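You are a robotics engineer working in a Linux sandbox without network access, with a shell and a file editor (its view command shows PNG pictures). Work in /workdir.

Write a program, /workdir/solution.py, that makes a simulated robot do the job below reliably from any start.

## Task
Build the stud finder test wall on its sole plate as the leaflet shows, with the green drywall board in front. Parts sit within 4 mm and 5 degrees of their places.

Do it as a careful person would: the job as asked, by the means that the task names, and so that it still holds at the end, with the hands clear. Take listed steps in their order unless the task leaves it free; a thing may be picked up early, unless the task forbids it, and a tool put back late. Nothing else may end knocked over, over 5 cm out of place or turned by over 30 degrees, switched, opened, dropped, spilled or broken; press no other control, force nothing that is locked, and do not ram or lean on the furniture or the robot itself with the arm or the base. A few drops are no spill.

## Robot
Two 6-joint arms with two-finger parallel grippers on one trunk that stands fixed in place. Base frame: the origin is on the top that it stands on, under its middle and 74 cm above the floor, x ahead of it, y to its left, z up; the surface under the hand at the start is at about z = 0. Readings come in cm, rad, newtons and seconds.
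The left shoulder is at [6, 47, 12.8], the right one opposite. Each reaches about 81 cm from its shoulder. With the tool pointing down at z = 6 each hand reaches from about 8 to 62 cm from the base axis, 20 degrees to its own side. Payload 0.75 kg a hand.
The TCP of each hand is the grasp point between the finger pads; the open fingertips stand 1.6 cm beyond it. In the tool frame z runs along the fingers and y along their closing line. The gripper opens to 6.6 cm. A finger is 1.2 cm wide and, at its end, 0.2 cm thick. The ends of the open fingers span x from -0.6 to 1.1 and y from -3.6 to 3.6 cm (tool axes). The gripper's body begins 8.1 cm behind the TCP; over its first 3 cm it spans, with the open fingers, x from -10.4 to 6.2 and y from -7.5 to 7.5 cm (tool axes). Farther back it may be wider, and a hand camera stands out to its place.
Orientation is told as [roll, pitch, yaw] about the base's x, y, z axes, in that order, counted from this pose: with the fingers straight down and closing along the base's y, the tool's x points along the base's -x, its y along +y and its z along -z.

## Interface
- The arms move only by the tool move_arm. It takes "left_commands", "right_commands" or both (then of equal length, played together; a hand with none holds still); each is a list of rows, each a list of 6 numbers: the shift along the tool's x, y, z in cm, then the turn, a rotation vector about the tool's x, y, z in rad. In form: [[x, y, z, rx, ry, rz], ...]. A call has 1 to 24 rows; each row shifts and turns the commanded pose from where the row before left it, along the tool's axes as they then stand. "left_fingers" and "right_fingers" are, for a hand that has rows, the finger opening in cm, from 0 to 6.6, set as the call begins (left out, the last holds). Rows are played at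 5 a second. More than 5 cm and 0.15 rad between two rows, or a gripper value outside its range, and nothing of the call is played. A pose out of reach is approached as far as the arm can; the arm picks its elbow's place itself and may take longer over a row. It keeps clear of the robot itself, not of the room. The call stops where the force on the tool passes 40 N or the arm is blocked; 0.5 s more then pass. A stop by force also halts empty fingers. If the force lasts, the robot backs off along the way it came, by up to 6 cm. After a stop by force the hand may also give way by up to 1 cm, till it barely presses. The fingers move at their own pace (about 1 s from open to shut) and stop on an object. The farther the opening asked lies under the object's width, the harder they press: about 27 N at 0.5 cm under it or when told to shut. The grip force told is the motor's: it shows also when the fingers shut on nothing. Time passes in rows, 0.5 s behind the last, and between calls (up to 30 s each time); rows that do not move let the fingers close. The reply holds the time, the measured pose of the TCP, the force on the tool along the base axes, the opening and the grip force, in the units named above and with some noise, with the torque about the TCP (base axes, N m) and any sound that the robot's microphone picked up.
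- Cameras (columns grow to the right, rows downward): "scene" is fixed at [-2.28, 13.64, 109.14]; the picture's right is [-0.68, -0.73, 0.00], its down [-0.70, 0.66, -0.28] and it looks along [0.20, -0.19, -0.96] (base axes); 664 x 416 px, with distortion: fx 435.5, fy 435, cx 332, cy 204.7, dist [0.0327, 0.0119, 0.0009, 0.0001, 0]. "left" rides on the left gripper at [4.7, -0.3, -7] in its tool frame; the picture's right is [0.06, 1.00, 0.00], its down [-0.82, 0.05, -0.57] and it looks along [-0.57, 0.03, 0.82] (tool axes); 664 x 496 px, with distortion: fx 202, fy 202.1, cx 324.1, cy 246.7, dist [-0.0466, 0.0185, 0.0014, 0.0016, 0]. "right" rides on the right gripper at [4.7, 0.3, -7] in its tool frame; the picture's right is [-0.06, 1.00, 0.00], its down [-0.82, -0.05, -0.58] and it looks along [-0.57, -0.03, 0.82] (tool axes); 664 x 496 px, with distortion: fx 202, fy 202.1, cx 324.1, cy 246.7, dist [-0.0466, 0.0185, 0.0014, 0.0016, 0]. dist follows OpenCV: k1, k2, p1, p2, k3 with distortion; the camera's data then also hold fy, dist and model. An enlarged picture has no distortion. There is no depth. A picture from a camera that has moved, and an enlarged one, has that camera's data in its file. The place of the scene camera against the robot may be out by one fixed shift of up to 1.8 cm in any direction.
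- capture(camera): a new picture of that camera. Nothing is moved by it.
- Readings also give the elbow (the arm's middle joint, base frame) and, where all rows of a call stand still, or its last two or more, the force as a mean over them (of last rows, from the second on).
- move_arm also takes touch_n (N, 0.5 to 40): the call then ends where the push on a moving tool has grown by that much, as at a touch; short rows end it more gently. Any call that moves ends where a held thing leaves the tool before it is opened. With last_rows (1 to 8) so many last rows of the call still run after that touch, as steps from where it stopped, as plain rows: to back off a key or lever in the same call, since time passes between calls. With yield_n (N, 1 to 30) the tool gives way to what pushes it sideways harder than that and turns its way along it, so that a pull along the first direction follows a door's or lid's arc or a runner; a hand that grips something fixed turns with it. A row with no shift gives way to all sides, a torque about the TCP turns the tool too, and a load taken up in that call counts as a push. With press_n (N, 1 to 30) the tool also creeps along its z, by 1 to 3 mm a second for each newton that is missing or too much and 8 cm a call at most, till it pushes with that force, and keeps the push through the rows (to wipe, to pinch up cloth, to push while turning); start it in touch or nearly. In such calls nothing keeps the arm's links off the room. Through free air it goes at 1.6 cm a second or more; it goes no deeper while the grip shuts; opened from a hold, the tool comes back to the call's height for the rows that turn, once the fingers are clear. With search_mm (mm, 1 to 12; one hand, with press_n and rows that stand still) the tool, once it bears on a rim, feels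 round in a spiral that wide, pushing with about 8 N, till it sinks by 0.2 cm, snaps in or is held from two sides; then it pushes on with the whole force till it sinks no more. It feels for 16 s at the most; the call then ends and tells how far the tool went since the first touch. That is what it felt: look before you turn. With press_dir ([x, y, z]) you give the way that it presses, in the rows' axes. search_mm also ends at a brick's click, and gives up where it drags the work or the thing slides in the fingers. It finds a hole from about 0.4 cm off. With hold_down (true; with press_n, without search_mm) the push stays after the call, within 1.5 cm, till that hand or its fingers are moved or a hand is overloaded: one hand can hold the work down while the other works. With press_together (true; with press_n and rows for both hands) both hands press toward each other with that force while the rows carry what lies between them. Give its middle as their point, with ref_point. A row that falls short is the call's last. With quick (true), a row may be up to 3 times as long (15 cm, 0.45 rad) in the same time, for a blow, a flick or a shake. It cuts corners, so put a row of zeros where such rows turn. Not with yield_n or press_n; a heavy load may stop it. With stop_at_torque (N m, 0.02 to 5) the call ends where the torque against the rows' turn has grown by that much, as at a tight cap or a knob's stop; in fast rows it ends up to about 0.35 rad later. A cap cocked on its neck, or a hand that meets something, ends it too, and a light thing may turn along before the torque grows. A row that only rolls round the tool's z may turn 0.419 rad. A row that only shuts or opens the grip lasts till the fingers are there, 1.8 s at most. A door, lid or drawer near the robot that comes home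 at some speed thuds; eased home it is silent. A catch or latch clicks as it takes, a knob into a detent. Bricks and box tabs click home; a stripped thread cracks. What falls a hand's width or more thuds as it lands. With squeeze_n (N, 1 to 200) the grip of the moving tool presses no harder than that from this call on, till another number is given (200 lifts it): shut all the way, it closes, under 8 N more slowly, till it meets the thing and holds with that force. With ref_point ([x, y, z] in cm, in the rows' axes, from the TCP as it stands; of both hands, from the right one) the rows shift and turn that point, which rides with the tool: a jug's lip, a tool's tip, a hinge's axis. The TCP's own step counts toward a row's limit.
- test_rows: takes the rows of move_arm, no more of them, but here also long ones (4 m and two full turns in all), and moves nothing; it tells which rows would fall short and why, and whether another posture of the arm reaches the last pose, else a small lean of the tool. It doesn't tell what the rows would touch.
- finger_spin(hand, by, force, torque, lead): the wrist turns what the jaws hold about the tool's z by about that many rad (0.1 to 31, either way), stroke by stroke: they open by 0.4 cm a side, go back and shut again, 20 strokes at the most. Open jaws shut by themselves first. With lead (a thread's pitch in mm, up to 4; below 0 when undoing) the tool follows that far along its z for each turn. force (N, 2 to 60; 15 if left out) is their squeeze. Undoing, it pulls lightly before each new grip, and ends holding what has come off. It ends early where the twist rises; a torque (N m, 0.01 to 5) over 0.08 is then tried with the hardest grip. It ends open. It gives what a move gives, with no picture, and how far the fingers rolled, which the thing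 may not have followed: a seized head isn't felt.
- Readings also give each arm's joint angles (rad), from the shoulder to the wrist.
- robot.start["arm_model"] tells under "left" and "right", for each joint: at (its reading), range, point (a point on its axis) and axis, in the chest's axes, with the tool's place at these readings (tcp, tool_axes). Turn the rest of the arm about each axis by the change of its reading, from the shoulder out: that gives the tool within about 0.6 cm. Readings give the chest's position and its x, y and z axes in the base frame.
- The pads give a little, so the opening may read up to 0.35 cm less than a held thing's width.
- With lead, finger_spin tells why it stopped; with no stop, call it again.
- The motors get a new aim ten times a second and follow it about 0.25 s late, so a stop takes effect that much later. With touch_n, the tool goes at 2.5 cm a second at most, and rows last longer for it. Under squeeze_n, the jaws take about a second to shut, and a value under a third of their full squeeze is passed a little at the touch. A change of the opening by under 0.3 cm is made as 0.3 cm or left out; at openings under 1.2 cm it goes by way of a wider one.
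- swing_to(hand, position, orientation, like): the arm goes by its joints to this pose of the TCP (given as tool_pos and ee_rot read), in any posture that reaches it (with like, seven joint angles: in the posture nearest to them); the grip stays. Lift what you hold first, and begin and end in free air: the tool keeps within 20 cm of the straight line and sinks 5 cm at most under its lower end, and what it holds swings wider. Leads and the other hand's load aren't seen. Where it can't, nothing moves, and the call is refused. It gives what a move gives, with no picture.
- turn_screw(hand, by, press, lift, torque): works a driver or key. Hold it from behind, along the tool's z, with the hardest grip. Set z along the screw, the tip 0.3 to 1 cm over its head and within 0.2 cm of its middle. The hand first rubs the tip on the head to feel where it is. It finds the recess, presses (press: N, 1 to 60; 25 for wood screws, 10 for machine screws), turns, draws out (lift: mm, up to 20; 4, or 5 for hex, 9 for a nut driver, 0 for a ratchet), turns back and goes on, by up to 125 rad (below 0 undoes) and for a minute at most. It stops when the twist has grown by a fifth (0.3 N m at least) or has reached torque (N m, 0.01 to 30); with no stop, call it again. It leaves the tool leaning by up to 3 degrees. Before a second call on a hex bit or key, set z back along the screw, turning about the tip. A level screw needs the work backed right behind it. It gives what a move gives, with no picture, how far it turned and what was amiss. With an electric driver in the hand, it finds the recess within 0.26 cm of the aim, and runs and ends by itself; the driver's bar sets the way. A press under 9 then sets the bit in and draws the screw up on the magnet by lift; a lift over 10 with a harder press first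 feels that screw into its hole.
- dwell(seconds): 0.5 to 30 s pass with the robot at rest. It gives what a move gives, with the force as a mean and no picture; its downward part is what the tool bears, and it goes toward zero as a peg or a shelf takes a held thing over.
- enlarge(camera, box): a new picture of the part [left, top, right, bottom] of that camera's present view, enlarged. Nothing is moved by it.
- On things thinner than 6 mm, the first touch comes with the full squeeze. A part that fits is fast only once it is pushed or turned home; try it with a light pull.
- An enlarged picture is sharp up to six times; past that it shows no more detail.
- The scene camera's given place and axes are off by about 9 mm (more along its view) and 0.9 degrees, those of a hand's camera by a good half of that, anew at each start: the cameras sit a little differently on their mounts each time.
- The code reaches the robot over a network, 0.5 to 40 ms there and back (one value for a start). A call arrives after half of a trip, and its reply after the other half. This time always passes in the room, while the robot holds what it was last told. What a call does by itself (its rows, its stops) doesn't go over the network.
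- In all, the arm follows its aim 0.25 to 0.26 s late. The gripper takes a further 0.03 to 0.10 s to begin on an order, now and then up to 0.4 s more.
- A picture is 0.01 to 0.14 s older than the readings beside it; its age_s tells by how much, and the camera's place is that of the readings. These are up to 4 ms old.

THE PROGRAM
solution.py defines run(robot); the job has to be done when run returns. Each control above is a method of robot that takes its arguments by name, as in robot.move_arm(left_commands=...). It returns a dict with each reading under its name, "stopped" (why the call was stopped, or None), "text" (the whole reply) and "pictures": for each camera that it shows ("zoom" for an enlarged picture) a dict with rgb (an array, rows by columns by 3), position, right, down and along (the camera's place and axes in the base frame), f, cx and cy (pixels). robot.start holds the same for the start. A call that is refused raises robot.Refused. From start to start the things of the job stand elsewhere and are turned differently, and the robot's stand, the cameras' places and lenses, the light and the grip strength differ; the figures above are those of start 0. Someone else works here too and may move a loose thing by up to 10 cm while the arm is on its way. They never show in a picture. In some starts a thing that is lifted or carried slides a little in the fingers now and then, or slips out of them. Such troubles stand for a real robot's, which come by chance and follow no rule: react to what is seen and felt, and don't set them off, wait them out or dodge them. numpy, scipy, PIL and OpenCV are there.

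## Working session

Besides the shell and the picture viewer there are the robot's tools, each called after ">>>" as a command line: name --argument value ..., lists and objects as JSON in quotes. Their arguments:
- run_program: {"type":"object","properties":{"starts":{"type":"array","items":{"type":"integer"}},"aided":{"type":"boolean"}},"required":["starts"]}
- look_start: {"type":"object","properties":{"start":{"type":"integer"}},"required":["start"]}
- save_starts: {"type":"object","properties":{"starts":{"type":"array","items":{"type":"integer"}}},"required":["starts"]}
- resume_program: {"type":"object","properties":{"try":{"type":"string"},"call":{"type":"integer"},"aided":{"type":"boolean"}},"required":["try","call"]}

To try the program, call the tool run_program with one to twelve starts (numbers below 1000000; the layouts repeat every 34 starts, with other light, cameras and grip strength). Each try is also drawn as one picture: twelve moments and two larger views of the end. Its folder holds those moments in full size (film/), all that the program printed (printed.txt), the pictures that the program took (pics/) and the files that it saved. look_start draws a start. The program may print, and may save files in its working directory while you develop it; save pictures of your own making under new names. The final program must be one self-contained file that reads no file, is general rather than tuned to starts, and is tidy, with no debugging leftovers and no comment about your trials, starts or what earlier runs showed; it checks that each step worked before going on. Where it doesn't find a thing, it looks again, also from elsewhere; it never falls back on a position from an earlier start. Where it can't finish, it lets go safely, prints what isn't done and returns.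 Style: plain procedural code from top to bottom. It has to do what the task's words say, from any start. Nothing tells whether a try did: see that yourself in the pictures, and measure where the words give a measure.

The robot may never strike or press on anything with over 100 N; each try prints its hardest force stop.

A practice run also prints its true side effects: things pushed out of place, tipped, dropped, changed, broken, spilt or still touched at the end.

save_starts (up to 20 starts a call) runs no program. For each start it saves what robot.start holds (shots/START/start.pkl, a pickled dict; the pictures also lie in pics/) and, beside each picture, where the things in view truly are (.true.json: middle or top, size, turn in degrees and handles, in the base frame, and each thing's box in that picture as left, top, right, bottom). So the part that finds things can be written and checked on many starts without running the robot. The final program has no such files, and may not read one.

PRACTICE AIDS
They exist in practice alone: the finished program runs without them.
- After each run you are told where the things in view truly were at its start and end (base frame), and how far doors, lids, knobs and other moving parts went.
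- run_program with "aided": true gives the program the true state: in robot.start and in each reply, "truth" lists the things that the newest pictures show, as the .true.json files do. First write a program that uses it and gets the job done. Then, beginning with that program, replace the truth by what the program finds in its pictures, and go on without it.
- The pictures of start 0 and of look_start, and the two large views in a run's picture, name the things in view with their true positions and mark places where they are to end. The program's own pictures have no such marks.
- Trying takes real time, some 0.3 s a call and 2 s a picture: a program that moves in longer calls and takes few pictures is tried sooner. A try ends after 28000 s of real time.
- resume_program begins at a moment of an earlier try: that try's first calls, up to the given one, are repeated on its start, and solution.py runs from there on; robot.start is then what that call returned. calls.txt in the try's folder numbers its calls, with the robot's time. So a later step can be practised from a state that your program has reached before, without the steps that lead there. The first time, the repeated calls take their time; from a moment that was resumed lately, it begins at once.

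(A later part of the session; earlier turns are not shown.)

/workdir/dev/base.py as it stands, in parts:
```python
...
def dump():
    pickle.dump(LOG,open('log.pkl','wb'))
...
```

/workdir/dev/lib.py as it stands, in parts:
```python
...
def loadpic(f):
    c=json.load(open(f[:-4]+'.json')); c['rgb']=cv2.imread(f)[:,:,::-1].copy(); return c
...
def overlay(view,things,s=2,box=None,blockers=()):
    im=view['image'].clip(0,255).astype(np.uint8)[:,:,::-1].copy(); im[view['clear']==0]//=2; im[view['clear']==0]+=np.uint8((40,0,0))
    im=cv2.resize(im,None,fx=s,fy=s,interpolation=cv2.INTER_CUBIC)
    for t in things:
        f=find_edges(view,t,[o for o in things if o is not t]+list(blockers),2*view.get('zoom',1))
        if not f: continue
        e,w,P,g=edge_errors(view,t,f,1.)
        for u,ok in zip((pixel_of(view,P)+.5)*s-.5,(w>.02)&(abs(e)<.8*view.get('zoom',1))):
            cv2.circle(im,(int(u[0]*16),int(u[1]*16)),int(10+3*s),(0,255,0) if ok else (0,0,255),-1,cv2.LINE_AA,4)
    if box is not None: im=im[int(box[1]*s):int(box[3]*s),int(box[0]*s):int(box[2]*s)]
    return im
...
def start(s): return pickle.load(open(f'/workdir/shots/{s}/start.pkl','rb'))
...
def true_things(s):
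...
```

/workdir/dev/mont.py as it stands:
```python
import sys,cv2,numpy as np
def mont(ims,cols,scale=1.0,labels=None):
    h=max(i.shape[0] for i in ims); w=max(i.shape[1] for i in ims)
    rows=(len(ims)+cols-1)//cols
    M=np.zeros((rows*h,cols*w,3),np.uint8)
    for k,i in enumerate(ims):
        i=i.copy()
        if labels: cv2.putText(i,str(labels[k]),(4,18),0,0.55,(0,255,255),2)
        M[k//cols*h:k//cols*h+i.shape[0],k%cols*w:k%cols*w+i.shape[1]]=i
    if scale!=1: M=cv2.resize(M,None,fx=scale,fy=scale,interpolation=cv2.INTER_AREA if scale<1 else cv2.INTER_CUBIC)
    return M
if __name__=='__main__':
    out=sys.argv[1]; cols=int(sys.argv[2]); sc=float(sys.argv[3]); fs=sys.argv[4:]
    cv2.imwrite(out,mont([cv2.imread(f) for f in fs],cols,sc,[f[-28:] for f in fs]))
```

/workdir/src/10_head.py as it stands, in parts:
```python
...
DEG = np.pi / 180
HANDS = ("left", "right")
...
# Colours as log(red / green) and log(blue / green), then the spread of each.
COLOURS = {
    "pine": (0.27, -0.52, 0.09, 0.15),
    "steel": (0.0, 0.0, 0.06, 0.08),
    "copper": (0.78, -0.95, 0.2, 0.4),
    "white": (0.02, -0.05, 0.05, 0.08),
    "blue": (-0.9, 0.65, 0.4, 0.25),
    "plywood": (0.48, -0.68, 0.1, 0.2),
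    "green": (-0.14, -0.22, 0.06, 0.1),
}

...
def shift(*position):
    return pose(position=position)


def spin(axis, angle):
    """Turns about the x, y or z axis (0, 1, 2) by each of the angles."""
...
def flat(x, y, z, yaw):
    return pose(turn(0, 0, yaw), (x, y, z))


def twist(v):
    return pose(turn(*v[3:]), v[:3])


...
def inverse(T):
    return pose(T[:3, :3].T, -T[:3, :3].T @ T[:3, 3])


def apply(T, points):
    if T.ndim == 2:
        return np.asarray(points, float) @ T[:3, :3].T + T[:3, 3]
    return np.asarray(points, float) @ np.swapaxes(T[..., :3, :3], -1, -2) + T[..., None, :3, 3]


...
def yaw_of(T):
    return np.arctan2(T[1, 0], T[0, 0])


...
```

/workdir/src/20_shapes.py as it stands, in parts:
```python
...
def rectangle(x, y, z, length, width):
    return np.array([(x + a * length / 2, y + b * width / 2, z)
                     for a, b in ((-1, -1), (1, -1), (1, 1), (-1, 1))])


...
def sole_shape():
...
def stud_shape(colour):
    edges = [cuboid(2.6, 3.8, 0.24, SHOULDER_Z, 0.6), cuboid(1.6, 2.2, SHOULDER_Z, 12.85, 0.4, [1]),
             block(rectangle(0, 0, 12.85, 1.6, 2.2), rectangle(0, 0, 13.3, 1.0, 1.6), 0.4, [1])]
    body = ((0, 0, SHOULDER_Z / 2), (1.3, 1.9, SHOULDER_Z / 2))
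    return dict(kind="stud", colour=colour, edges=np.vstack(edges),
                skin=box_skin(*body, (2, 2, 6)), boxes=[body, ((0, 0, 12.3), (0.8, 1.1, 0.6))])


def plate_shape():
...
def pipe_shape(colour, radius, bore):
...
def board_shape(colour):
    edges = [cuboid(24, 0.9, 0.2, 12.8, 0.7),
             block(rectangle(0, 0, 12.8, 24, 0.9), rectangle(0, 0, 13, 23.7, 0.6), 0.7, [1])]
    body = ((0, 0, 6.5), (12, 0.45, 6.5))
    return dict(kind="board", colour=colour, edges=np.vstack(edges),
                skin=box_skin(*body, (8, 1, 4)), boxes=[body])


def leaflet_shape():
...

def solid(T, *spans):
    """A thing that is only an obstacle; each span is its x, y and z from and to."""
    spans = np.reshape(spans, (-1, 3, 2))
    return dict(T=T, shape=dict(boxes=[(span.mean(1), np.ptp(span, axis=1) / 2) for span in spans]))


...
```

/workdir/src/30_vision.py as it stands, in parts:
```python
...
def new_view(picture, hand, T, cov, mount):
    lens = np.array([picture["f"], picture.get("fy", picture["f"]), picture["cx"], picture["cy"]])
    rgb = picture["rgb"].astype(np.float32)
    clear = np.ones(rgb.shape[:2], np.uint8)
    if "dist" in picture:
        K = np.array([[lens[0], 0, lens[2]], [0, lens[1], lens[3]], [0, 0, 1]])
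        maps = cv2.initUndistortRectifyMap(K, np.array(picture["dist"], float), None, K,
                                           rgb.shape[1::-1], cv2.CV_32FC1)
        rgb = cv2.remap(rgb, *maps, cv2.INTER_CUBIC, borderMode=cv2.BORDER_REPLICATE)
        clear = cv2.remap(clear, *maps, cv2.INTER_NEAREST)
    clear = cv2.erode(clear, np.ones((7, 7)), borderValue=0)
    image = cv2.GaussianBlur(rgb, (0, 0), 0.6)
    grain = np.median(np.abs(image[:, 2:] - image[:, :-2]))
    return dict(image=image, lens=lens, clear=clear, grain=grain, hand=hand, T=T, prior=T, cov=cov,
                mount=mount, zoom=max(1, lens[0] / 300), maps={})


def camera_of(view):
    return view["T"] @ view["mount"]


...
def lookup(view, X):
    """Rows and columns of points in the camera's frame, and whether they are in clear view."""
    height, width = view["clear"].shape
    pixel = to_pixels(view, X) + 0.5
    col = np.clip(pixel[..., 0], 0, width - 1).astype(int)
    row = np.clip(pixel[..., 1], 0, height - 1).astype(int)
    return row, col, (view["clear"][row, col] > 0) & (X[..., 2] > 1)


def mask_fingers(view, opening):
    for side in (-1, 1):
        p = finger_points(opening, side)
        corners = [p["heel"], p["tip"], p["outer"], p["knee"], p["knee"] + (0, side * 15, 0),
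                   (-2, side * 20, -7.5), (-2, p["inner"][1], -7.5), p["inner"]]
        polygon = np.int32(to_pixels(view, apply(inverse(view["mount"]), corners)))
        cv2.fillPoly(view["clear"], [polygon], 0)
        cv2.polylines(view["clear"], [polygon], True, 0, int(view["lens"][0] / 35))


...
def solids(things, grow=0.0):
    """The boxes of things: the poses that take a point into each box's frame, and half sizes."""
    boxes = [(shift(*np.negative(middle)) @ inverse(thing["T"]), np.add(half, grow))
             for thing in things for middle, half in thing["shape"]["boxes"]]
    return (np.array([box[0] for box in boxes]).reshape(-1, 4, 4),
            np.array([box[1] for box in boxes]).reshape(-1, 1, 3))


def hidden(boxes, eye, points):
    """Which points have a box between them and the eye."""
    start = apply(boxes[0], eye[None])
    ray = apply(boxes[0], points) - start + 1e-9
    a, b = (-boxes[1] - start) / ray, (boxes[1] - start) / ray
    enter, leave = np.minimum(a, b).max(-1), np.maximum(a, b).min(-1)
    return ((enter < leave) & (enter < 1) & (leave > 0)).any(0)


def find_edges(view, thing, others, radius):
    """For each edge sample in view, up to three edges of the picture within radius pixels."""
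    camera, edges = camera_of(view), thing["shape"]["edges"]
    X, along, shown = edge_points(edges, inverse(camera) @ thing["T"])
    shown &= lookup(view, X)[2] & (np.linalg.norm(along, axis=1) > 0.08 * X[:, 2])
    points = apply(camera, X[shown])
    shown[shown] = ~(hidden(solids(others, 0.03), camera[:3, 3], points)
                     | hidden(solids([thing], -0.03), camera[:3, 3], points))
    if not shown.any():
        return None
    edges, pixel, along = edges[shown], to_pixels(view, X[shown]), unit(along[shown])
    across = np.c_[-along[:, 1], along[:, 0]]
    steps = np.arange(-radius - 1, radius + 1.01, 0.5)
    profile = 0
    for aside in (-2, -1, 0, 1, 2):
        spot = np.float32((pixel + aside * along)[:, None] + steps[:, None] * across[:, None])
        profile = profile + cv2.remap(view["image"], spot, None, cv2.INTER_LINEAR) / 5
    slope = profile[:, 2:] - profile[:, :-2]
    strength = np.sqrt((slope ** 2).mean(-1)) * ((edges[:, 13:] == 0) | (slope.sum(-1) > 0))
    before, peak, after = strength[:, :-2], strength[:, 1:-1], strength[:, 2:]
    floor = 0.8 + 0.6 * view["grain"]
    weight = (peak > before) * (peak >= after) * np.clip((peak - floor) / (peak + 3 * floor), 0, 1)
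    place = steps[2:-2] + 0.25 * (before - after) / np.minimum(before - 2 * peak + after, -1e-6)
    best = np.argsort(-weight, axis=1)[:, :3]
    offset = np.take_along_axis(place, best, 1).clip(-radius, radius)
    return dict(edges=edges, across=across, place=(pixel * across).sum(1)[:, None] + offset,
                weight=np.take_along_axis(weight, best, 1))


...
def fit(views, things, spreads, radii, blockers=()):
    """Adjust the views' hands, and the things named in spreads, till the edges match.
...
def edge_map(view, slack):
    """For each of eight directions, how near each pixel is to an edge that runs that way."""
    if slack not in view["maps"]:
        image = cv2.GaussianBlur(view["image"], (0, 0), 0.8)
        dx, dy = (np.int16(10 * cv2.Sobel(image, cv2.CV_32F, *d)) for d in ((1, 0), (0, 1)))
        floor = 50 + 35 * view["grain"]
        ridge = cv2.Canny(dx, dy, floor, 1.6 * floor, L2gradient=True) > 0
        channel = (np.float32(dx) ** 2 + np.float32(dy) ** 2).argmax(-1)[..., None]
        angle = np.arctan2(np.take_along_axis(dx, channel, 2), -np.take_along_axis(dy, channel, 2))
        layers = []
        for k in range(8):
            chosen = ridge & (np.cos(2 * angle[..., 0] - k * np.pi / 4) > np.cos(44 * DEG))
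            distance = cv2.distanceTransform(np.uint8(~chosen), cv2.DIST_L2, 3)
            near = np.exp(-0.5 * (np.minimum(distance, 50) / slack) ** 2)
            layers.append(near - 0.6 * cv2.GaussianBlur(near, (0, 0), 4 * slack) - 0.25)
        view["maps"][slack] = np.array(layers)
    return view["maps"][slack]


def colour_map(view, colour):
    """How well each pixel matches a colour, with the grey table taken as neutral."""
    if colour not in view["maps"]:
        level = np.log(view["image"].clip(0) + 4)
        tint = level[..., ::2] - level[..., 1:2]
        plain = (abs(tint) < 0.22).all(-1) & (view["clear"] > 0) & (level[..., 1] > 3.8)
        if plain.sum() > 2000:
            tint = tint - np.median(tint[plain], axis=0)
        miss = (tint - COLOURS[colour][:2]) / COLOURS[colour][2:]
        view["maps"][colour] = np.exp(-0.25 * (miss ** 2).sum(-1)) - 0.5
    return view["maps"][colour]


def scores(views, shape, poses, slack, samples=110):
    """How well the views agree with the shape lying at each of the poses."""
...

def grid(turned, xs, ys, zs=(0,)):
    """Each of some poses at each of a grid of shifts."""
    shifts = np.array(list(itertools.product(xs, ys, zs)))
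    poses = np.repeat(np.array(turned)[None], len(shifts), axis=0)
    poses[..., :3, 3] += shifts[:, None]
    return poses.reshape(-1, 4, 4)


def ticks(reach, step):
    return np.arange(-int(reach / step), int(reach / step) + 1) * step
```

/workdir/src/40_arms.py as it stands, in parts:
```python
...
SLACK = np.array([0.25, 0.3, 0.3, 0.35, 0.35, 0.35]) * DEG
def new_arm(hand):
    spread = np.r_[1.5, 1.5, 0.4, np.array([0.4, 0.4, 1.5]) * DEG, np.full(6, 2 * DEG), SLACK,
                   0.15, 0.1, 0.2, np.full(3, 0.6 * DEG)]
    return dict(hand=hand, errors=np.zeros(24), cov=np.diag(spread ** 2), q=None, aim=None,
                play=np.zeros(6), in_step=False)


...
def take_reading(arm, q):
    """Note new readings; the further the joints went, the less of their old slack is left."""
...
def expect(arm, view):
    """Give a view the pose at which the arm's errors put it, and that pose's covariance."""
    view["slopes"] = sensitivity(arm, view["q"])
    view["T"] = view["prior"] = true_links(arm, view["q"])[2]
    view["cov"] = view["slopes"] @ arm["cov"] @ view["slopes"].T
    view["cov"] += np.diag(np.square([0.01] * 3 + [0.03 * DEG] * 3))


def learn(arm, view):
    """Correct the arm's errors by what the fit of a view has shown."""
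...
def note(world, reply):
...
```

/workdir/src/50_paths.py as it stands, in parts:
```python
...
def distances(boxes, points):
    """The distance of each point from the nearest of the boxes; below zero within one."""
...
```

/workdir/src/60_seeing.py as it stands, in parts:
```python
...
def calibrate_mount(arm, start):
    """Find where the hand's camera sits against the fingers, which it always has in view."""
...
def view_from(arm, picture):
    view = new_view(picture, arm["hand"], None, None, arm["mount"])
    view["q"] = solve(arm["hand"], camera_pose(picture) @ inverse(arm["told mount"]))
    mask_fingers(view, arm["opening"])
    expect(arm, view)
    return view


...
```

```bash
cd /workdir && cat >> src/60_seeing.py <<'E'
def agreement(thing):
    """The share of a thing's edge samples that the last fit matched."""
    return thing["matched"] / (thing["seen"] + 6)


def lying_spread(shape):
    """How far off a rough guess at a thing on the table may be."""
    tilt = 4 * DEG if shape["kind"] in ("pipe", "board") else 1e-4
    return [1.5, 1.5, 0.02, tilt, tilt if shape["kind"] == "pipe" else 1e-4, 10 * DEG]


def sole_in(view, xs, ys, yaws):
    """Search one view for the sole plate."""
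    shape = sole_shape()
    poses = grid([flat(0, 0, 0, yaw) for yaw in yaws], xs, ys)
    trials = []
    for i in np.argsort(-scores([view], shape, poses, 3, 60))[:4]:
        sole, copy = dict(shape=shape, T=poses[i]), dict(view)
        fit([copy], {"sole": sole}, {"sole": [9, 9, 1e-3, 1e-4, 1e-4, 0.5]}, (8, 5, 3, 2))
        trials.append(dict(sole, relative=inverse(sole["T"]) @ copy["T"]))
    best = max(trials, key=lambda sole: sole["matched"])
    return best if best["matched"] > 130 and agreement(best) > 0.7 else None


def find_sole(world, views):
    """Settle where the sole plate is, and let it correct the arms and their views."""
    sightings = [None] * len(views)
    for i in list(range(len(views))) * 2:
        found = [sole["T"] for sole in sightings if sole]
        if found and not sightings[i]:
            x, y = found[0][:2, 3]
            sightings[i] = sole_in(views[i], x + ticks(9, 0.8), y + ticks(9, 0.8),
                                   yaw_of(found[0]) + ticks(15 * DEG, 5 * DEG))
        elif not found:
            sightings[i] = sole_in(views[i], np.arange(12, 50, 0.9), ticks(35, 0.9),
                                   ticks(48 * DEG, 6 * DEG) - 90 * DEG)
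    means = [np.mean([sole["T"] for sole, view in zip(sightings, views)
                      if sole and view["hand"] == hand] or np.nan, axis=0) for hand in HANDS]
    if any(np.isnan(mean).any() for mean in means):
        return False
    mean = np.mean(means, axis=0)
    sole = world["things"]["sole plate"] = dict(shape=sole_shape(), T=flat(*mean[:3, 3], yaw_of(mean)))
    now = {hand: arm["q"] for hand, arm in world["arms"].items()}
    for view, sighting in sorted(zip(views, sightings), key=lambda pair: not pair[1]):
        arm = world["arms"][view["hand"]]
        take_reading(arm, view["q"])
        expect(arm, view)
        if sighting:
            view["T"] = sole["T"] @ sighting["relative"]
            fit([view], {"sole plate": sole}, {}, (3, 2))
            learn(arm, view)
            view["prior"], view["cov"] = view["T"], view["fitted"]
    for hand, arm in world["arms"].items():
        take_reading(arm, now[hand])
    return True


E
cd dev && cat > sv.py <<'E'
from lib import *
def load_survey(d):
    s=int(d.split('start')[-1]); st=dict(start(s%34)); st['pictures']={h:loadpic(f'{d}/pics/000_{h}.png') for h in HANDS}
    w=dict(arms={h:new_arm(h) for h in HANDS},things={}); note(w,st)
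    for a in w['arms'].values(): calibrate_mount(a,st)
    fs=[f for f in sorted(glob.glob(d+'/pics/*.png')) if '/000_' not in f][:8]
    views=[view_from(w['arms'][f[:-4].split('_')[-1]],loadpic(f)) for f in fs]
    return s,w,views
if __name__=='__main__':
    out={}
    for d in sorted(glob.glob('/workdir/runs/011_*')):
        s,w,views=load_survey(d); t=time.time(); ok=find_sole(w,views); so=w['things']['sole plate']
        print(s,ok,so['T'][:2,3],yaw_of(so['T'])/DEG,'%.1fs'%(time.time()-t),[int('fitted' in v) for v in views])
        for h,a in w['arms'].items(): e=a['errors']; print('  ',e[:3],e[3:6]/DEG,e[6:12]/DEG,e[18:21],e[21:]/DEG)
        for v in views: v['maps']={}
        out[s]=(w,views)
    pickle.dump(out,open('/tmp/surv.pkl','wb'))
E
python sv.py
```

```text
0 True [31.61 -4.25] -90.03473564134305 3.6s [1, 1, 1, 0, 1, 1, 1, 0]
   [ 1.05 -0.32  0.22] [-0.08  0.05 -0.05] [ 1.48 -0.5  -0.04 -4.67  2.11  0.69] [-0.    0.01 -0.06] [0.56 0.2  0.06]
   [ 0.17 -1.15  0.06] [-0.16 -0.17  0.3 ] [ 0.49  0.4  -0.37 -3.16 -0.22 -0.26] [-0.01  0.   -0.  ] [ 0.35  0.04 -0.02]
11 True [ 32.08 -13.21] -89.02781433816273 2.9s [1, 1, 0, 0, 1, 1, 1, 1]
   [ 0.02  0.1  -0.  ] [-0.03  0.03 -0.04] [-0.07 -0.28 -0.24 -1.02  0.03  0.67] [ 0.    0.   -0.01] [ 0.12 -0.01  0.06]
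   [ 0.29 -0.81  0.04] [0.01 0.01 0.44] [ 0.52  0.44 -1.21 -0.38 -1.54 -0.27] [-0.02  0.01  0.  ] [ 0.08 -0.03 -0.02]
14 True [20.81  1.32] -92.36837888723869 3.0s [1, 1, 1, 1, 1, 1, 1, 1]
   [1.23 0.58 0.16] [-0.04 -0.01 -1.01] [-0.17 -0.54 -0.21 -2.06  1.8  -2.46] [ 0.   -0.   -0.04] [ 0.17  0.14 -0.22]
   [-1.63 -0.29 -0.03] [ 0.17  0.02 -1.85] [-0.97  0.07 -1.25  2.52 -1.85 -1.05] [-0.01 -0.01  0.  ] [-0.29 -0.11 -0.09]
18 True [ 30.67 -13.81] -89.1711919834932 3.3s [1, 1, 0, 0, 1, 1, 1, 1]
   [-0.75 -0.96  0.06] [ 0.16 -0.18  0.45] [-0.12  0.46 -0.11  3.47  0.5  -0.31] [-0.   -0.   -0.02] [-0.37  0.07 -0.03]
   [-1.54 -0.82 -0.11] [-0.17 -0.13 -0.44] [ 1.67  0.92 -1.54 -2.6  -4.06  1.64] [-0.02  0.04  0.05] [ 0.54 -0.29  0.15]
3 True [31.68 -2.17] -87.78534766523597 3.1s [1, 1, 1, 0, 1, 1, 1, 0]
   [-0.94  0.19  0.04] [ 0.03 -0.11  1.01] [ 0.48  0.44 -0.87  0.97 -1.03  2.38] [-0.02  0.01 -0.01] [-0.05  0.02  0.21]
   [ 1.29 -0.55  0.06] [-0.06  0.1   1.35] [ 0.55 -0.51 -0.11  0.46  0.72  0.99] [ 0.01  0.01 -0.01] [0.04 0.03 0.09]
7 True [31.71 17.28] -91.21789494127964 3.0s [1, 1, 1, 1, 1, 1, 1, 0]
   [0.26 1.   0.06] [-0.    0.03 -0.4 ] [-0.54  0.09 -0.79 -0.04 -1.05 -0.81] [-0.02 -0.   -0.01] [-0.03  0.04 -0.07]
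   [0.06 0.08 0.12] [-0.06 -0.07 -0.22] [-0.5   0.04 -0.03  1.67  1.51 -0.27] [-0.   -0.   -0.03] [-0.18  0.14 -0.02]
9 True [28.9  -4.49] -92.26837484197912 3.0s [1, 1, 1, 0, 1, 1, 1, 0]
   [ 0.09 -0.64  0.03] [ 0.29 -0.16 -1.15] [-1.64 -0.55  0.89  4.53  2.7  -4.14] [ 0.02 -0.02 -0.03] [-0.61  0.12 -0.37]
   [-2.38 -0.57  0.03] [-0.04 -0.08 -2.06] [-0.15 -0.26 -0.5   0.55 -0.2   0.04] [-0.    0.01 -0.01] [ 0.03 -0.01  0.  ]
```

```bash
cd /workdir && python - <<'E'
p='/workdir/src/40_arms.py'; s=open(p).read()
s=s.replace('''    spread = np.r_[1.5, 1.5, 0.4, np.array([0.4, 0.4, 1.5]) * DEG, np.full(6, 2 * DEG), SLACK,
                   0.15, 0.1, 0.2, np.full(3, 0.6 * DEG)]''','''    spread = np.r_[1.8, 1.8, 0.3, np.array([0.3, 0.3, 2.0, 0.8, 0.8, 1.0, 3.0, 2.5, 2.5]) * DEG, SLACK,
                   0.15, 0.1, 0.2, np.full(3, 0.6 * DEG)]''')
open(p,'w').write(s)
E
cd dev && python sv.py >/dev/null && cat > col.py <<'E'
from lib import *
import collections
S=pickle.load(open('/tmp/surv.pkl','rb')); C=collections.defaultdict(list); ims=[]; GT={}
for s,(w,views) in S.items():
    B=twist(np.mean([a['errors'][:6] for a in w['arms'].values()],0)*[1,1,0,0,0,1]); tt=true_things(s); del tt['sole plate']
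    for n,t in tt.items():
        t['T']=B@t['T']
        if n=='leaflet': t['T']=t['T']@flat(0,0,0,0)
        P=grid([t['T']@flat(0,0,0,a*DEG) for a in (-3,0,3)],ticks(2,.4),ticks(2,.4)); sh=dict(t['shape']); sh.pop('skin')
        t['T']=P[scores(views,sh,P,2).argmax()]
    for n,t in tt.items():
        vs=[dict(v) for v in views]; fit(vs,{n:t},{n:lying_spread(t['shape'])},(4,3,2),[o for o in tt.values() if o is not t]+[w['things']['sole plate']])
        for v in views:
            X=apply(inverse(camera_of(v))@t['T'],t['shape']['skin'][:,:3]); N=t['shape']['skin'][:,3:]@(inverse(camera_of(v))@t['T'])[:3,:3].T
            r,c,ok=lookup(v,X); ok&=(N*X).sum(1)<=0; ok&=~hidden(solids([o for o in tt.values() if o is not t]),camera_of(v)[:3,3],apply(t['T'],t['shape']['skin'][:,:3]))
            level=np.log(v['image'].clip(0)+4); tint=level[...,::2]-level[...,1:2]; plain=(abs(tint)<.22).all(-1)&(v['clear']>0)&(level[...,1]>3.8); tint=tint-np.median(tint[plain],0)
            C[n.rstrip('12')].append(np.c_[tint[r,c],v['image'][r,c,1]][ok])
    print(s,' '.join('%s %d/%d'%(n[:5],t['matched'],t['seen']) for n,t in tt.items())); GT[s]=tt
    if s in(0,9): ims+=[overlay(views[i],list(tt.values())+[w['things']['sole plate']],2,(0,0,664,300)) for i in (1,5)]
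for n,c in C.items(): c=np.vstack(c); print(n,len(c),np.percentile(c,[10,50,90],axis=0).T.ravel())
cv2.imwrite('/tmp/m1.png',mont(ims,2,.7)); pickle.dump(GT,open('/tmp/gt.pkl','wb'))
E
python col.py
```

```text
0 pine  599/758 steel 534/717 pine  456/632 top p 993/1098 coppe 99/155 white 109/138 blue  121/185 drywa 723/1007 plywo 447/680 leafl 217/346
11 pine  244/336 steel 353/547 pine  373/521 top p 1420/1531 coppe 150/230 white 90/146 blue  94/142 drywa 779/982 plywo 615/799
14 pine  545/829 steel 339/587 pine  578/866 top p 642/699 coppe 48/93 white 89/116 blue  60/101 drywa 560/1048 plywo 681/1012 leafl 158/372
18 pine  586/750 steel 511/710 pine  365/551 top p 1426/1526 coppe 81/167 white 84/111 blue  39/62 drywa 668/964 plywo 428/756 leafl 216/356
3 pine  638/804 steel 518/687 pine  580/727 top p 1363/1452 coppe 89/132 white 110/133 blue  77/129 drywa 784/1030 plywo 526/775 leafl 200/354
7 pine  528/712 steel 276/380 pine  510/677 top p 545/596 coppe 104/143 white 119/194 blue  152/252 drywa 816/1100 plywo 586/822 leafl 239/347
9 pine  446/696 steel 466/716 pine  582/895 top p 1007/1159 coppe 142/206 white 150/193 blue  75/96 drywa 755/1031 plywo 581/835 leafl 212/354
pine stud  2190 [  0.18   0.23   0.29  -0.45  -0.36  -0.24  65.73 102.54 141.46]
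steel stud 915 [ -0.03   0.     0.05  -0.05  -0.     0.02  57.83  77.74 112.  ]
top plate 826 [  0.18   0.2    0.23  -0.37  -0.31  -0.27 138.03 165.5  190.22]
copper pipe 541 [ 0.52  0.6   0.71 -0.84 -0.66 -0.43 34.64 46.28 55.93]
white pipe 457 [  0.03   0.05   0.1   -0.12  -0.06  -0.03  82.06 147.78 188.96]
blue conduit 390 [-0.55 -0.39 -0.11  0.27  0.47  0.53 43.37 63.53 90.17]
drywall board 1631 [ -0.11  -0.09  -0.04  -0.17  -0.14  -0.12 102.56 150.73 199.49]
plywood board 1196 [  0.27   0.35   0.38  -0.53  -0.47  -0.31  49.31  75.09 106.04]
leaflet 1315 [  0.02   0.03   0.06  -0.07  -0.04  -0.02 142.98 201.93 233.37]
```

View /tmp/m1.png

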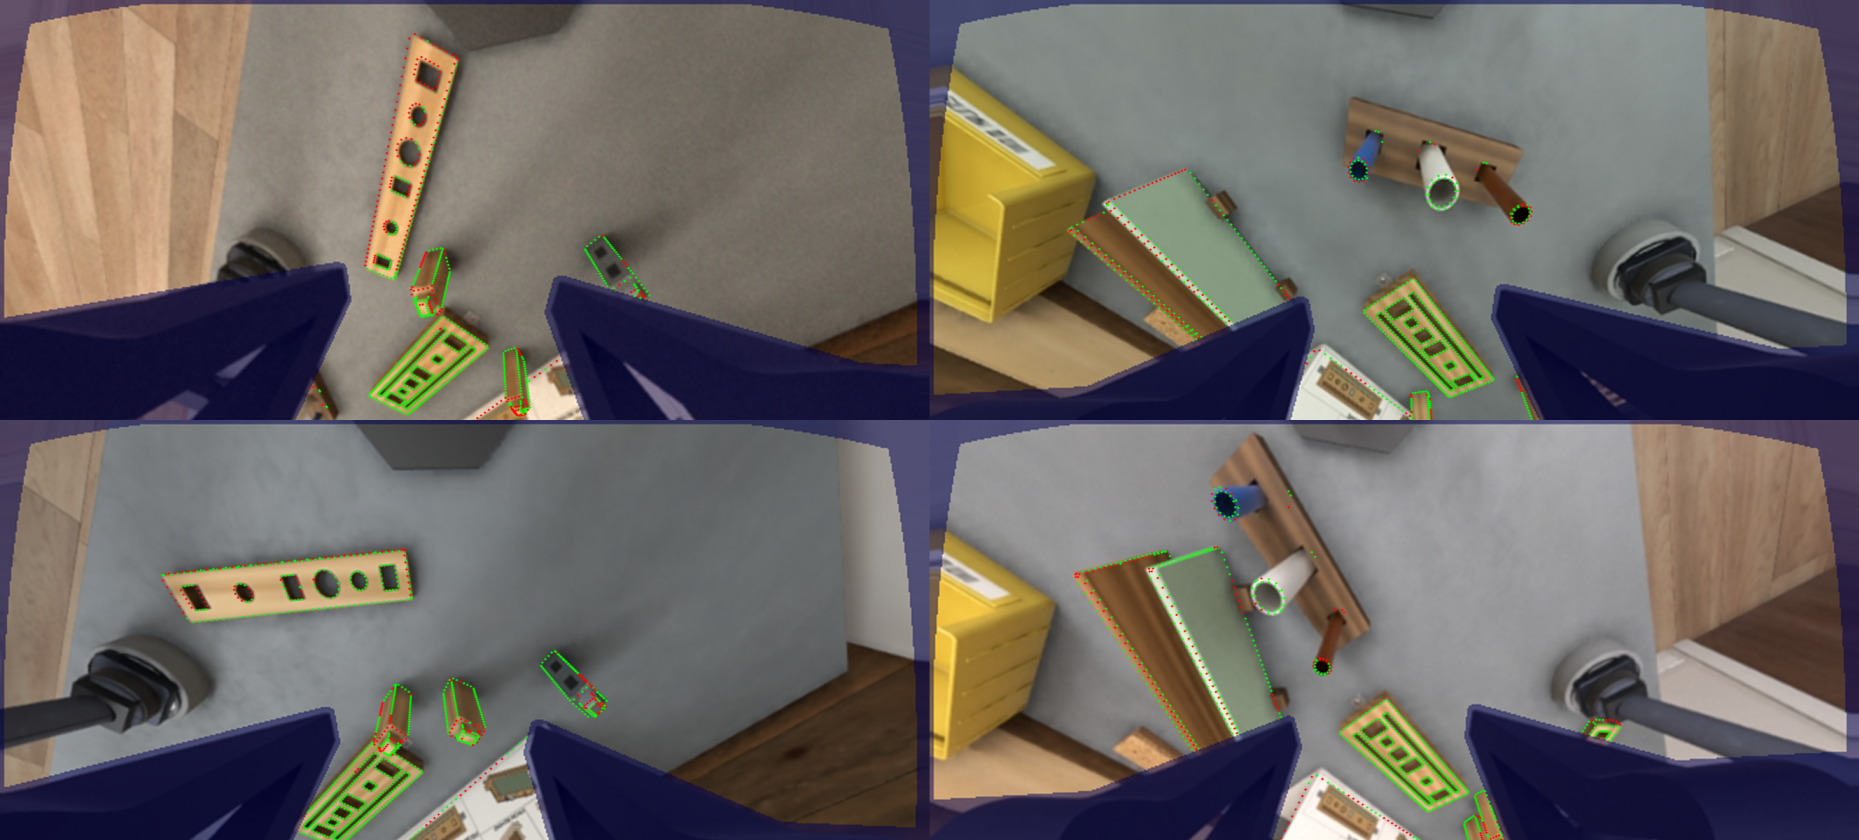

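```bash
cd /workdir && python - <<'E'
import re
p='/workdir/src/10_head.py'; s=open(p).read()
a=s.index('COLOURS = {'); b=s.index('}',a)+1
s=s[:a]+'''COLOURS = {
    "pine": (0.225, -0.345, 0.06, 0.11),
    "steel": (0.0, 0.0, 0.05, 0.05),
    "copper": (0.6, -0.66, 0.13, 0.24),
    "white": (0.045, -0.055, 0.045, 0.055),
    "blue": (-0.38, 0.44, 0.22, 0.17),
    "plywood": (0.345, -0.46, 0.07, 0.12),
    "green": (-0.085, -0.14, 0.04, 0.05),
}'''+s[b:]
open(p,'w').write(s)
p='/workdir/src/30_vision.py'; s=open(p).read()
s=s.replace('''    shown[shown] = ~(hidden(solids(others, 0.03), camera[:3, 3], points)
                     | hidden(solids([thing], -0.03), camera[:3, 3], points))
''','''    covered = hidden(solids(others, 0.03), camera[:3, 3], points)
    if thing["shape"]["kind"] != "pipe":
        covered |= hidden(solids([thing], -0.03), camera[:3, 3], points)
    shown[shown] = ~covered
''')
s=s.replace('''        view["maps"][slack] = np.array(layers)
''','''        view["maps"][slack] = np.array(layers)
        view["maps"]["busy"] = np.minimum(cv2.GaussianBlur(np.float32(ridge), (0, 0), 6), 0.06)
''')
s=s.replace('''def grid(turned''','''def promise(views, colour, points):
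    """For groups of points, how much they show of a colour and of edges nearby."""
    total = 0
    for view in views:
        edge_map(view, 2.5)
        row, col, clear = lookup(view, apply(inverse(camera_of(view)), points))
        match = np.minimum(colour_map(view, colour), 0.15) + 5 * view["maps"]["busy"] - 0.25
        total = total + (match[row, col] * clear).mean(-1)
    return total


def grid(turned''')
open(p,'w').write(s)
p='/workdir/src/20_shapes.py'; s=open(p).read()
s=s.replace('''def solid(T, *spans):''','''def kit():
    """The shapes of the loose things."""
    return {"leaflet": leaflet_shape(), "top plate": plate_shape(),
            "drywall board": board_shape("green"), "plywood board": board_shape("plywood"),
            "pine stud 1": stud_shape("pine"), "pine stud 2": stud_shape("pine"),
            "copper pipe": pipe_shape("copper", 0.8, 0.68), "blue conduit": pipe_shape("blue", 0.8, 0.62),
            "white pipe": pipe_shape("white", 1.225, 1.0), "steel stud": stud_shape("steel")}


def solid(T, *spans):''')
open(p,'w').write(s)
E
cat >> src/60_seeing.py <<'E'
def stances(shape, fallen):
    """The ways in which a thing may rest, turned all round, with its middle on the z axis."""
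    kind, (middle, half) = shape["kind"], shape["boxes"][0]
    if fallen:
        ways = {"stud": [(spin(1, 90 * DEG), half[0], 180, 10), (spin(0, 90 * DEG), half[1], 180, 10)],
                "pipe": [(spin(1, 90 * DEG), half[0], 90, 6)],
                "board": [(spin(0, 90 * DEG), half[1], 180, 6)]}.get(kind, [])
    else:
        ways = {"stud": [(np.eye(4), half[2], 90, 15)],
                "plate": [(np.eye(4), half[2], 180, 6)],
                "pipe": [(spin(1, tilt * DEG), half[2] + 0.6, 180, step)
                         for tilt, step in ((0, 360), (4, 60), (8, 36))],
                "board": [(spin(0, tilt * DEG), half[2] + 0.8, 90, 6) for tilt in (-7, 0, 7)],
                "leaflet": [(np.eye(4), half[2], 48, 4)]}[kind]
    return [flat(0, 0, height, (yaw - 90) * DEG) @ T @ shift(*np.negative(middle))
            for T, height, reach, step in ways for yaw in np.arange(-reach, reach, step)]


def middle_of(thing):
    return apply(thing["T"], thing["shape"]["boxes"][0][0])


def search(world, name, views, around=None, fallen=False):
    """Look for a thing in views: within reach of the arms, or around where it was."""
    shape = kit()[name]
    turned = stances(shape, fallen)
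    others = [thing for key, thing in world["things"].items() if name not in key]
    step = 1.6 if shape["kind"] == "leaflet" else 0.7
    xs, ys = np.arange(-12, 66, step), ticks(72, step)
    if around is not None:
        xs, ys = around[0] + ticks(13, step), around[1] + ticks(13, step)
    spots = grid([np.eye(4)], xs, ys)[:, :3, 3]
    height = apply(turned[0], shape["boxes"][0][0])[2]
    spots = spots[distances(solids(others), spots + (0, 0, height + 0.5)) > 0.3]
    core = [(0, 0, height * share) for share in (0.6, 0.9, 1.2, 1.5, 1.8)]
    if shape["kind"] == "plate":
        core = rectangle(0, 0, 1.8, 2.8, 2.8)
    elif shape["kind"] == "leaflet":
        spots, core = spots[spots[:, 0] > 30], rectangle(0, 0, 13, 4, 20)
    spots = spots[np.argsort(-promise(views, shape["colour"], spots[:, None] + core))[:600]]
    poses = np.concatenate([grid(turned, [x], [y]) for x, y, _ in spots[:24000 // len(turned)]])
    score = scores(views, shape, poses, 2.5, 50)
    middles, trials = apply(poses, [shape["boxes"][0][0]])[:, 0], []
    for _ in range(3):
        best = score.argmax()
        score[np.linalg.norm(middles - middles[best], axis=1) < 3] = -np.inf
        pivot = shift(*middles[best])
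        turns = [pivot @ spin(2, yaw * DEG) @ inverse(pivot) @ poses[best] for yaw in (-6, -2, 0, 2, 6)]
        near = grid(turns, ticks(0.7, 0.3), ticks(0.7, 0.3))
        thing = dict(shape=shape, T=near[scores(views, shape, near, 1.5).argmax()])
        fit([dict(view) for view in views], {name: thing}, {name: resting_spread(thing)}, (4, 3, 2), others)
        thing["score"] = scores(views, shape, thing["T"][None], 1.5)[0]
        trials.append(thing)
    return trials


E
python - <<'E'
p='/workdir/src/60_seeing.py'; s=open(p).read()
a=s.index('def lying_spread'); b=s.index('def sole_in')
s=s[:a]+'''def upright(thing):
    return thing["T"][2, 2] > np.cos(15 * DEG)


def resting_spread(thing):
    """How far off a rough guess at a loose thing may be, in its own frame."""
    kind = thing["shape"]["kind"]
    up = abs(thing["T"][2, :3]) > 0.7
    spread = np.r_[np.where(up, 0.03, 1.5), np.where(up, 10 * DEG, 1e-4)]
    if upright(thing) and kind in ("pipe", "board"):
        spread[3:5] = 4 * DEG, 4 * DEG if kind == "pipe" else 0.2 * DEG
    return spread


'''+s[b:]
open(p,'w').write(s)
E
cd dev && sed -i "s/lying_spread(t\['shape'\])/resting_spread(t)/" col.py && python col.py >/dev/null && cat > se1.py <<'E'
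from lib import *
S=pickle.load(open('/tmp/surv.pkl','rb')); GT=pickle.load(open('/tmp/gt.pkl','rb'))
for s,(w,views) in S.items():
    out=[]; t0=time.time()
    for n in kit():
        t=time.time(); tr=search(w,n,views); tr.sort(key=lambda t:-t['score']); b=tr[0]; w['things'][n]=b
        g=[v for k,v in GT[s].items() if k[:6]==n[:6]]; e=min([np.linalg.norm(middle_of(b)-middle_of(x)) for x in g] or [-1])
        out.append('%s %.1f%s(%.2f/%.2f a%.2f/%.2f)'%(n[:4],e,'!!' if e>1 else '',b['score'],tr[1]['score'],agreement(b),agreement(tr[1])))
    print(s,'%.0fs'%(time.time()-t0),' '.join(out),flush=True)
E
python se1.py
```

```text
0 26s leaf 1.5!!(1.02/-0.07 a0.64/0.64) top  0.0(1.71/0.37 a0.89/0.47) dryw 0.0(1.38/0.86 a0.71/0.48) plyw 111.6!!(0.00/0.00 a0.00/0.00) pine 0.0(1.45/1.08 a0.79/0.73) pine 0.0(1.08/-0.06 a0.73/0.53) copp 0.0(1.89/0.05 a0.78/0.42) blue 0.0(2.33/0.05 a0.81/0.42) whit 0.0(1.67/0.19 a0.80/0.28) stee 0.1(1.33/0.24 a0.73/0.37)
11 28s leaf -1.0(0.98/-0.05 a0.61/0.46) top  0.0(3.01/0.92 a0.92/0.54) dryw 0.0(1.29/0.59 a0.78/0.47) plyw 0.1(0.56/0.28 a0.72/0.63) pine 0.0(1.11/0.65 a0.72/0.69) pine 0.0(0.65/0.06 a0.70/0.40) copp 0.0(1.64/0.00 a0.71/0.68) blue 38.3!!(0.00/0.00 a0.68/0.79) whit 72.2!!(0.36/0.35 a0.35/0.53) stee 0.0(0.54/0.02 a0.64/0.43)
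14 29s leaf 1.7!!(1.10/0.43 a0.65/0.48) top  0.0(1.20/0.52 a0.91/0.53) dryw 0.7(1.24/0.64 a0.80/0.62) plyw 0.8(0.61/0.34 a0.51/0.50) pine 0.0(1.42/1.32 a0.64/0.66) pine 0.0(1.32/-0.25 a0.66/0.33) copp 0.1(1.27/0.46 a0.64/0.52) blue 0.0(0.89/0.08 a0.65/0.37) whit 0.0(1.49/0.46 a0.68/0.26) stee 24.0!!(0.05/0.00 a0.39/0.20)
18 27s leaf 0.0(1.15/0.33 a0.64/0.49) top  0.0(3.09/0.99 a0.93/0.53) dryw 0.0(1.22/0.69 a0.69/0.49) plyw 0.3(0.33/0.11 a0.53/0.44) pine 0.0(1.47/1.06 a0.78/0.65) pine 0.0(1.06/0.36 a0.65/0.52) copp 0.0(1.78/0.02 a0.66/0.27) blue 0.0(0.88/0.04 a0.79/0.29) whit 0.0(0.89/0.60 a0.71/0.28) stee 0.0(1.47/0.22 a0.72/0.31)
3 27s leaf 1.4!!(1.12/0.17 a0.51/0.57) top  0.0(3.05/1.12 a0.94/0.58) dryw 0.0(1.56/0.79 a0.76/0.51) plyw 0.0(0.44/-0.01 a0.68/0.22) pine 0.0(1.71/1.46 a0.77/0.81) pine 0.0(1.46/-0.04 a0.81/0.44) copp 0.2(1.59/0.04 a0.68/0.33) blue 0.0(1.73/0.04 a0.71/0.33) whit 0.0(1.79/0.52 a0.84/0.00) stee 2.6!!(0.09/0.02 a0.33/0.27)
7 25s leaf 0.7(1.41/0.43 a0.66/0.43) top  0.0(1.18/0.46 a0.69/0.46) dryw 0.0(1.53/0.78 a0.74/0.55) plyw 0.8(0.50/0.14 a0.60/0.56) pine 0.0(1.45/1.38 a0.75/0.72) pine 0.0(1.38/0.26 a0.72/0.34) copp 0.1(0.86/0.00 a0.74/0.57) blue 0.1(1.15/0.62 a0.66/0.44) whit 0.1(1.22/0.52 a0.68/0.46) stee 29.2!!(0.10/-0.05 a0.28/0.33)
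9 26s leaf 1.2!!(1.22/0.15 a0.65/0.37) top  0.0(1.63/0.28 a0.87/0.54) dryw 0.0(1.51/0.67 a0.72/0.45) plyw 48.0!!(0.02/0.02 a0.58/0.44) pine 0.0(1.19/1.11 a0.63/0.64) pine 0.0(1.11/0.27 a0.64/0.48) copp 0.0(1.92/0.09 a0.67/0.56) blue 0.5(1.39/0.09 a0.80/0.65) whit 0.0(1.76/0.42 a0.83/0.43) stee 0.0(0.81/-0.05 a0.70/0.32)
```

```bash
cd /workdir && python - <<'E'
p='/workdir/src/30_vision.py'; s=open(p).read()
s=s.replace('''    return row, col, (view["clear"][row, col] > 0) & (X[..., 2] > 1)
''','''    return row, col, (X[..., 2] < view["depth"][row, col]) & (X[..., 2] > 1)
''')
s=s.replace('''    height, width = view["clear"].shape''','''    height, width = view["depth"].shape''')
s=s.replace('''    return dict(image=image, lens=lens, clear=clear, grain=grain''','''    return dict(image=image, lens=lens, depth=np.float32(clear) * 500, grain=grain''')
s=s.replace('cv2.fillPoly(view["clear"]','cv2.fillPoly(view["depth"]').replace('cv2.polylines(view["clear"]','cv2.polylines(view["depth"]')
s=s.replace('(view["clear"] > 0) & (level','(view["depth"] > 0) & (level')
s=s.replace('''def hidden(boxes, eye, points):
    """Which points have a box between them and the eye."""
    start = apply(boxes[0], eye[None])
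    ray = apply(boxes[0], points) - start + 1e-9
    a, b = (-boxes[1] - start) / ray, (boxes[1] - start) / ray
    enter, leave = np.minimum(a, b).max(-1), np.maximum(a, b).min(-1)
    return ((enter < leave) & (enter < 1) & (leave > 0)).any(0)
''','''def first_hit(boxes, eye, points):
    """Where the ray from the eye to each point first meets a box, as a share of the way."""
    start = apply(boxes[0], eye[None])
    ray = apply(boxes[0], points) - start + 1e-9
    a, b = (-boxes[1] - start) / ray, (boxes[1] - start) / ray
    enter, leave = np.minimum(a, b).max(-1), np.maximum(a, b).min(-1)
    return np.where((enter < leave) & (leave > 0), enter, np.inf).min(0, initial=np.inf)


def hidden(boxes, eye, points):
    return first_hit(boxes, eye, points) < 1


def behind(view, things):
    """A copy of the view in which what lies behind the things no longer counts as in view."""
    height, width = view["depth"].shape
    pixels = np.stack(np.meshgrid(np.arange(1.5, width, 4), np.arange(1.5, height, 4)), -1)
    rays = np.dstack([(pixels - view["lens"][2:]) / view["lens"][:2], np.ones(pixels.shape[:2])])
    camera = camera_of(view)
    depth = first_hit(solids(things), camera[:3, 3], apply(camera, rays.reshape(-1, 3)))
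    depth = cv2.resize(np.float32(depth.clip(0, 500).reshape(rays.shape[:2])), (width, height),
                       interpolation=cv2.INTER_NEAREST)
    return dict(view, depth=np.minimum(view["depth"], depth + 1.0))
''')
open(p,'w').write(s)
p='/workdir/src/60_seeing.py'; s=open(p).read()
s=s.replace('''    step = 1.6 if shape["kind"] == "leaflet" else 0.7
''','''    views = [behind(view, [thing for thing in others if thing["shape"].get("kind") != "leaflet"])
             for view in views]
    step = 1.6 if shape["kind"] == "leaflet" else 0.7
''')
open(p,'w').write(s)
p='/workdir/dev/lib.py'; s=open(p).read()
s=s.replace("view['clear']","view['depth']"); open(p,'w').write(s)
E
cd dev && sed -i "s/v\['clear'\]/v['depth']/" col.py && python sv.py >/dev/null && cat > se1.py <<'E'
from lib import *
S=pickle.load(open('/tmp/surv.pkl','rb')); GT=pickle.load(open('/tmp/gt.pkl','rb')); ims=[]
for s,(w,views) in S.items():
    out=[]; t0=time.time()
    for n in kit():
        t=time.time(); tr=search(w,n,views); tr.sort(key=lambda t:-t['score']); b=tr[0]
        g=[v for k,v in GT[s].items() if k[:6]==n[:6]]; e=min([np.linalg.norm(middle_of(b)-middle_of(x)) for x in g] or [-1])
        out.append('%s %.1f%s(%.2f/%.2f a%.2f)'%(n[:4],e,'!!' if e>1 else '',b['score'],tr[1]['score'],agreement(b)))
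        if e>2: out.append(str(np.array([scores([v],g[0]['shape'],g[0]['T'][None],2.5)[0] for v in views]))); ims+=[overlay(v,[g[0]],1,(0,0,664,330)) for v in (views[:4] if 'stud' in n else views[4:])]; continue
        w['things'][n]=b
        if n!='leaflet':
            fit(views,{n:b},{n:resting_spread(b)},(4,3,2),[o for o in w['things'].values() if o is not b])
            for v in views: v['prior'],v['cov']=v['T'],v['fitted']
    print(s,'%.0fs'%(time.time()-t0),' '.join(out),flush=True)
if ims: cv2.imwrite('/tmp/m1.png',mont(ims[:16],4,.72))
E
python se1.py
```

```text
0 29s leaf 1.5!!(1.02/-0.00 a0.64) top  0.0(1.71/0.38 a0.89) dryw 0.0(1.39/0.75 a0.70) plyw 0.1(0.91/0.44 a0.72) pine 0.0(1.60/1.09 a0.77) pine 0.1(1.14/-0.05 a0.72) copp 0.1(2.06/0.05 a0.70) blue 0.1(2.38/0.04 a0.76) whit 0.1(1.84/0.29 a0.80) stee 0.1(1.55/0.23 a0.72)
11 31s leaf -1.0(0.98/-0.04 a0.61) top  0.0(3.01/0.92 a0.92) dryw 0.1(1.28/0.61 a0.78) plyw 0.2(1.00/0.66 a0.74) pine 0.0(1.14/0.63 a0.70) pine 0.1(0.52/0.00 a0.59) copp 0.1(1.59/0.00 a0.68) blue 37.9!!(0.00/0.00 a0.75) [-0.07 -0.23  0.    0.    0.    0.    0.    0.39] whit 0.6(0.50/0.38 a0.64) stee 0.1(0.66/0.01 a0.59)
14 29s leaf 1.7!!(1.11/0.44 a0.64) top  0.0(1.20/0.51 a0.91) dryw 0.7(1.27/0.68 a0.80) plyw 0.1(1.19/0.46 a0.66) pine 0.0(1.49/1.41 a0.60) pine 0.0(1.41/-0.03 a0.66) copp 0.1(1.23/0.50 a0.62) blue 0.3(1.00/0.08 a0.46) whit 0.1(1.48/0.40 a0.67) stee 23.9!!(0.06/-0.04 a0.36) [ 0.28  0.22  0.18  0.23  0.08 -0.04 -0.08 -0.  ]
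18 31s leaf 0.0(1.15/0.33 a0.64) top  0.0(3.09/0.99 a0.93) dryw 0.0(1.24/0.72 a0.65) plyw 0.0(0.85/0.41 a0.57) pine 0.1(1.48/1.06 a0.75) pine 0.1(1.07/0.35 a0.64) copp 0.1(1.78/0.00 a0.59) blue 0.0(0.90/0.01 a0.77) whit 0.0(0.88/0.58 a0.73) stee 0.1(1.47/0.26 a0.70)
3 30s leaf 1.4!!(1.10/0.05 a0.49) top  0.0(3.06/1.12 a0.94) dryw 0.0(1.54/0.76 a0.77) plyw 0.1(1.04/0.61 a0.68) pine 0.0(1.72/1.43 a0.72) pine 0.0(1.46/-0.09 a0.76) copp 0.1(1.78/0.04 a0.66) blue 0.1(1.78/0.04 a0.73) whit 0.1(1.83/0.48 a0.83) stee 0.0(1.36/0.20 a0.73)
7 29s leaf 0.7(1.42/0.42 a0.67) top  0.0(1.18/0.46 a0.69) dryw 0.0(1.57/0.87 a0.73) plyw 0.7(0.80/0.22 a0.57) pine 0.0(1.43/1.39 a0.75) pine 0.0(1.41/-0.03 a0.74) copp 0.8(0.65/0.00 a0.58) blue 0.1(1.37/0.64 a0.63) whit 0.5(1.77/0.59 a0.58) stee 35.5!!(-0.03/-0.04 a0.33) [0.   0.   0.   0.4  0.25 0.21 0.   0.  ]
9 28s leaf 1.0!!(1.21/0.12 a0.65) top  0.3(1.62/0.26 a0.86) dryw 0.2(1.54/0.69 a0.72) plyw 0.3(1.28/0.50 a0.69) pine 0.3(1.22/1.16 a0.58) pine 0.3(1.18/-0.09 a0.64) copp 0.3(2.07/0.06 a0.70) blue 0.8(1.46/0.11 a0.82) whit 0.2(1.86/0.17 a0.83) stee 0.4(0.76/-0.02 a0.60)
```

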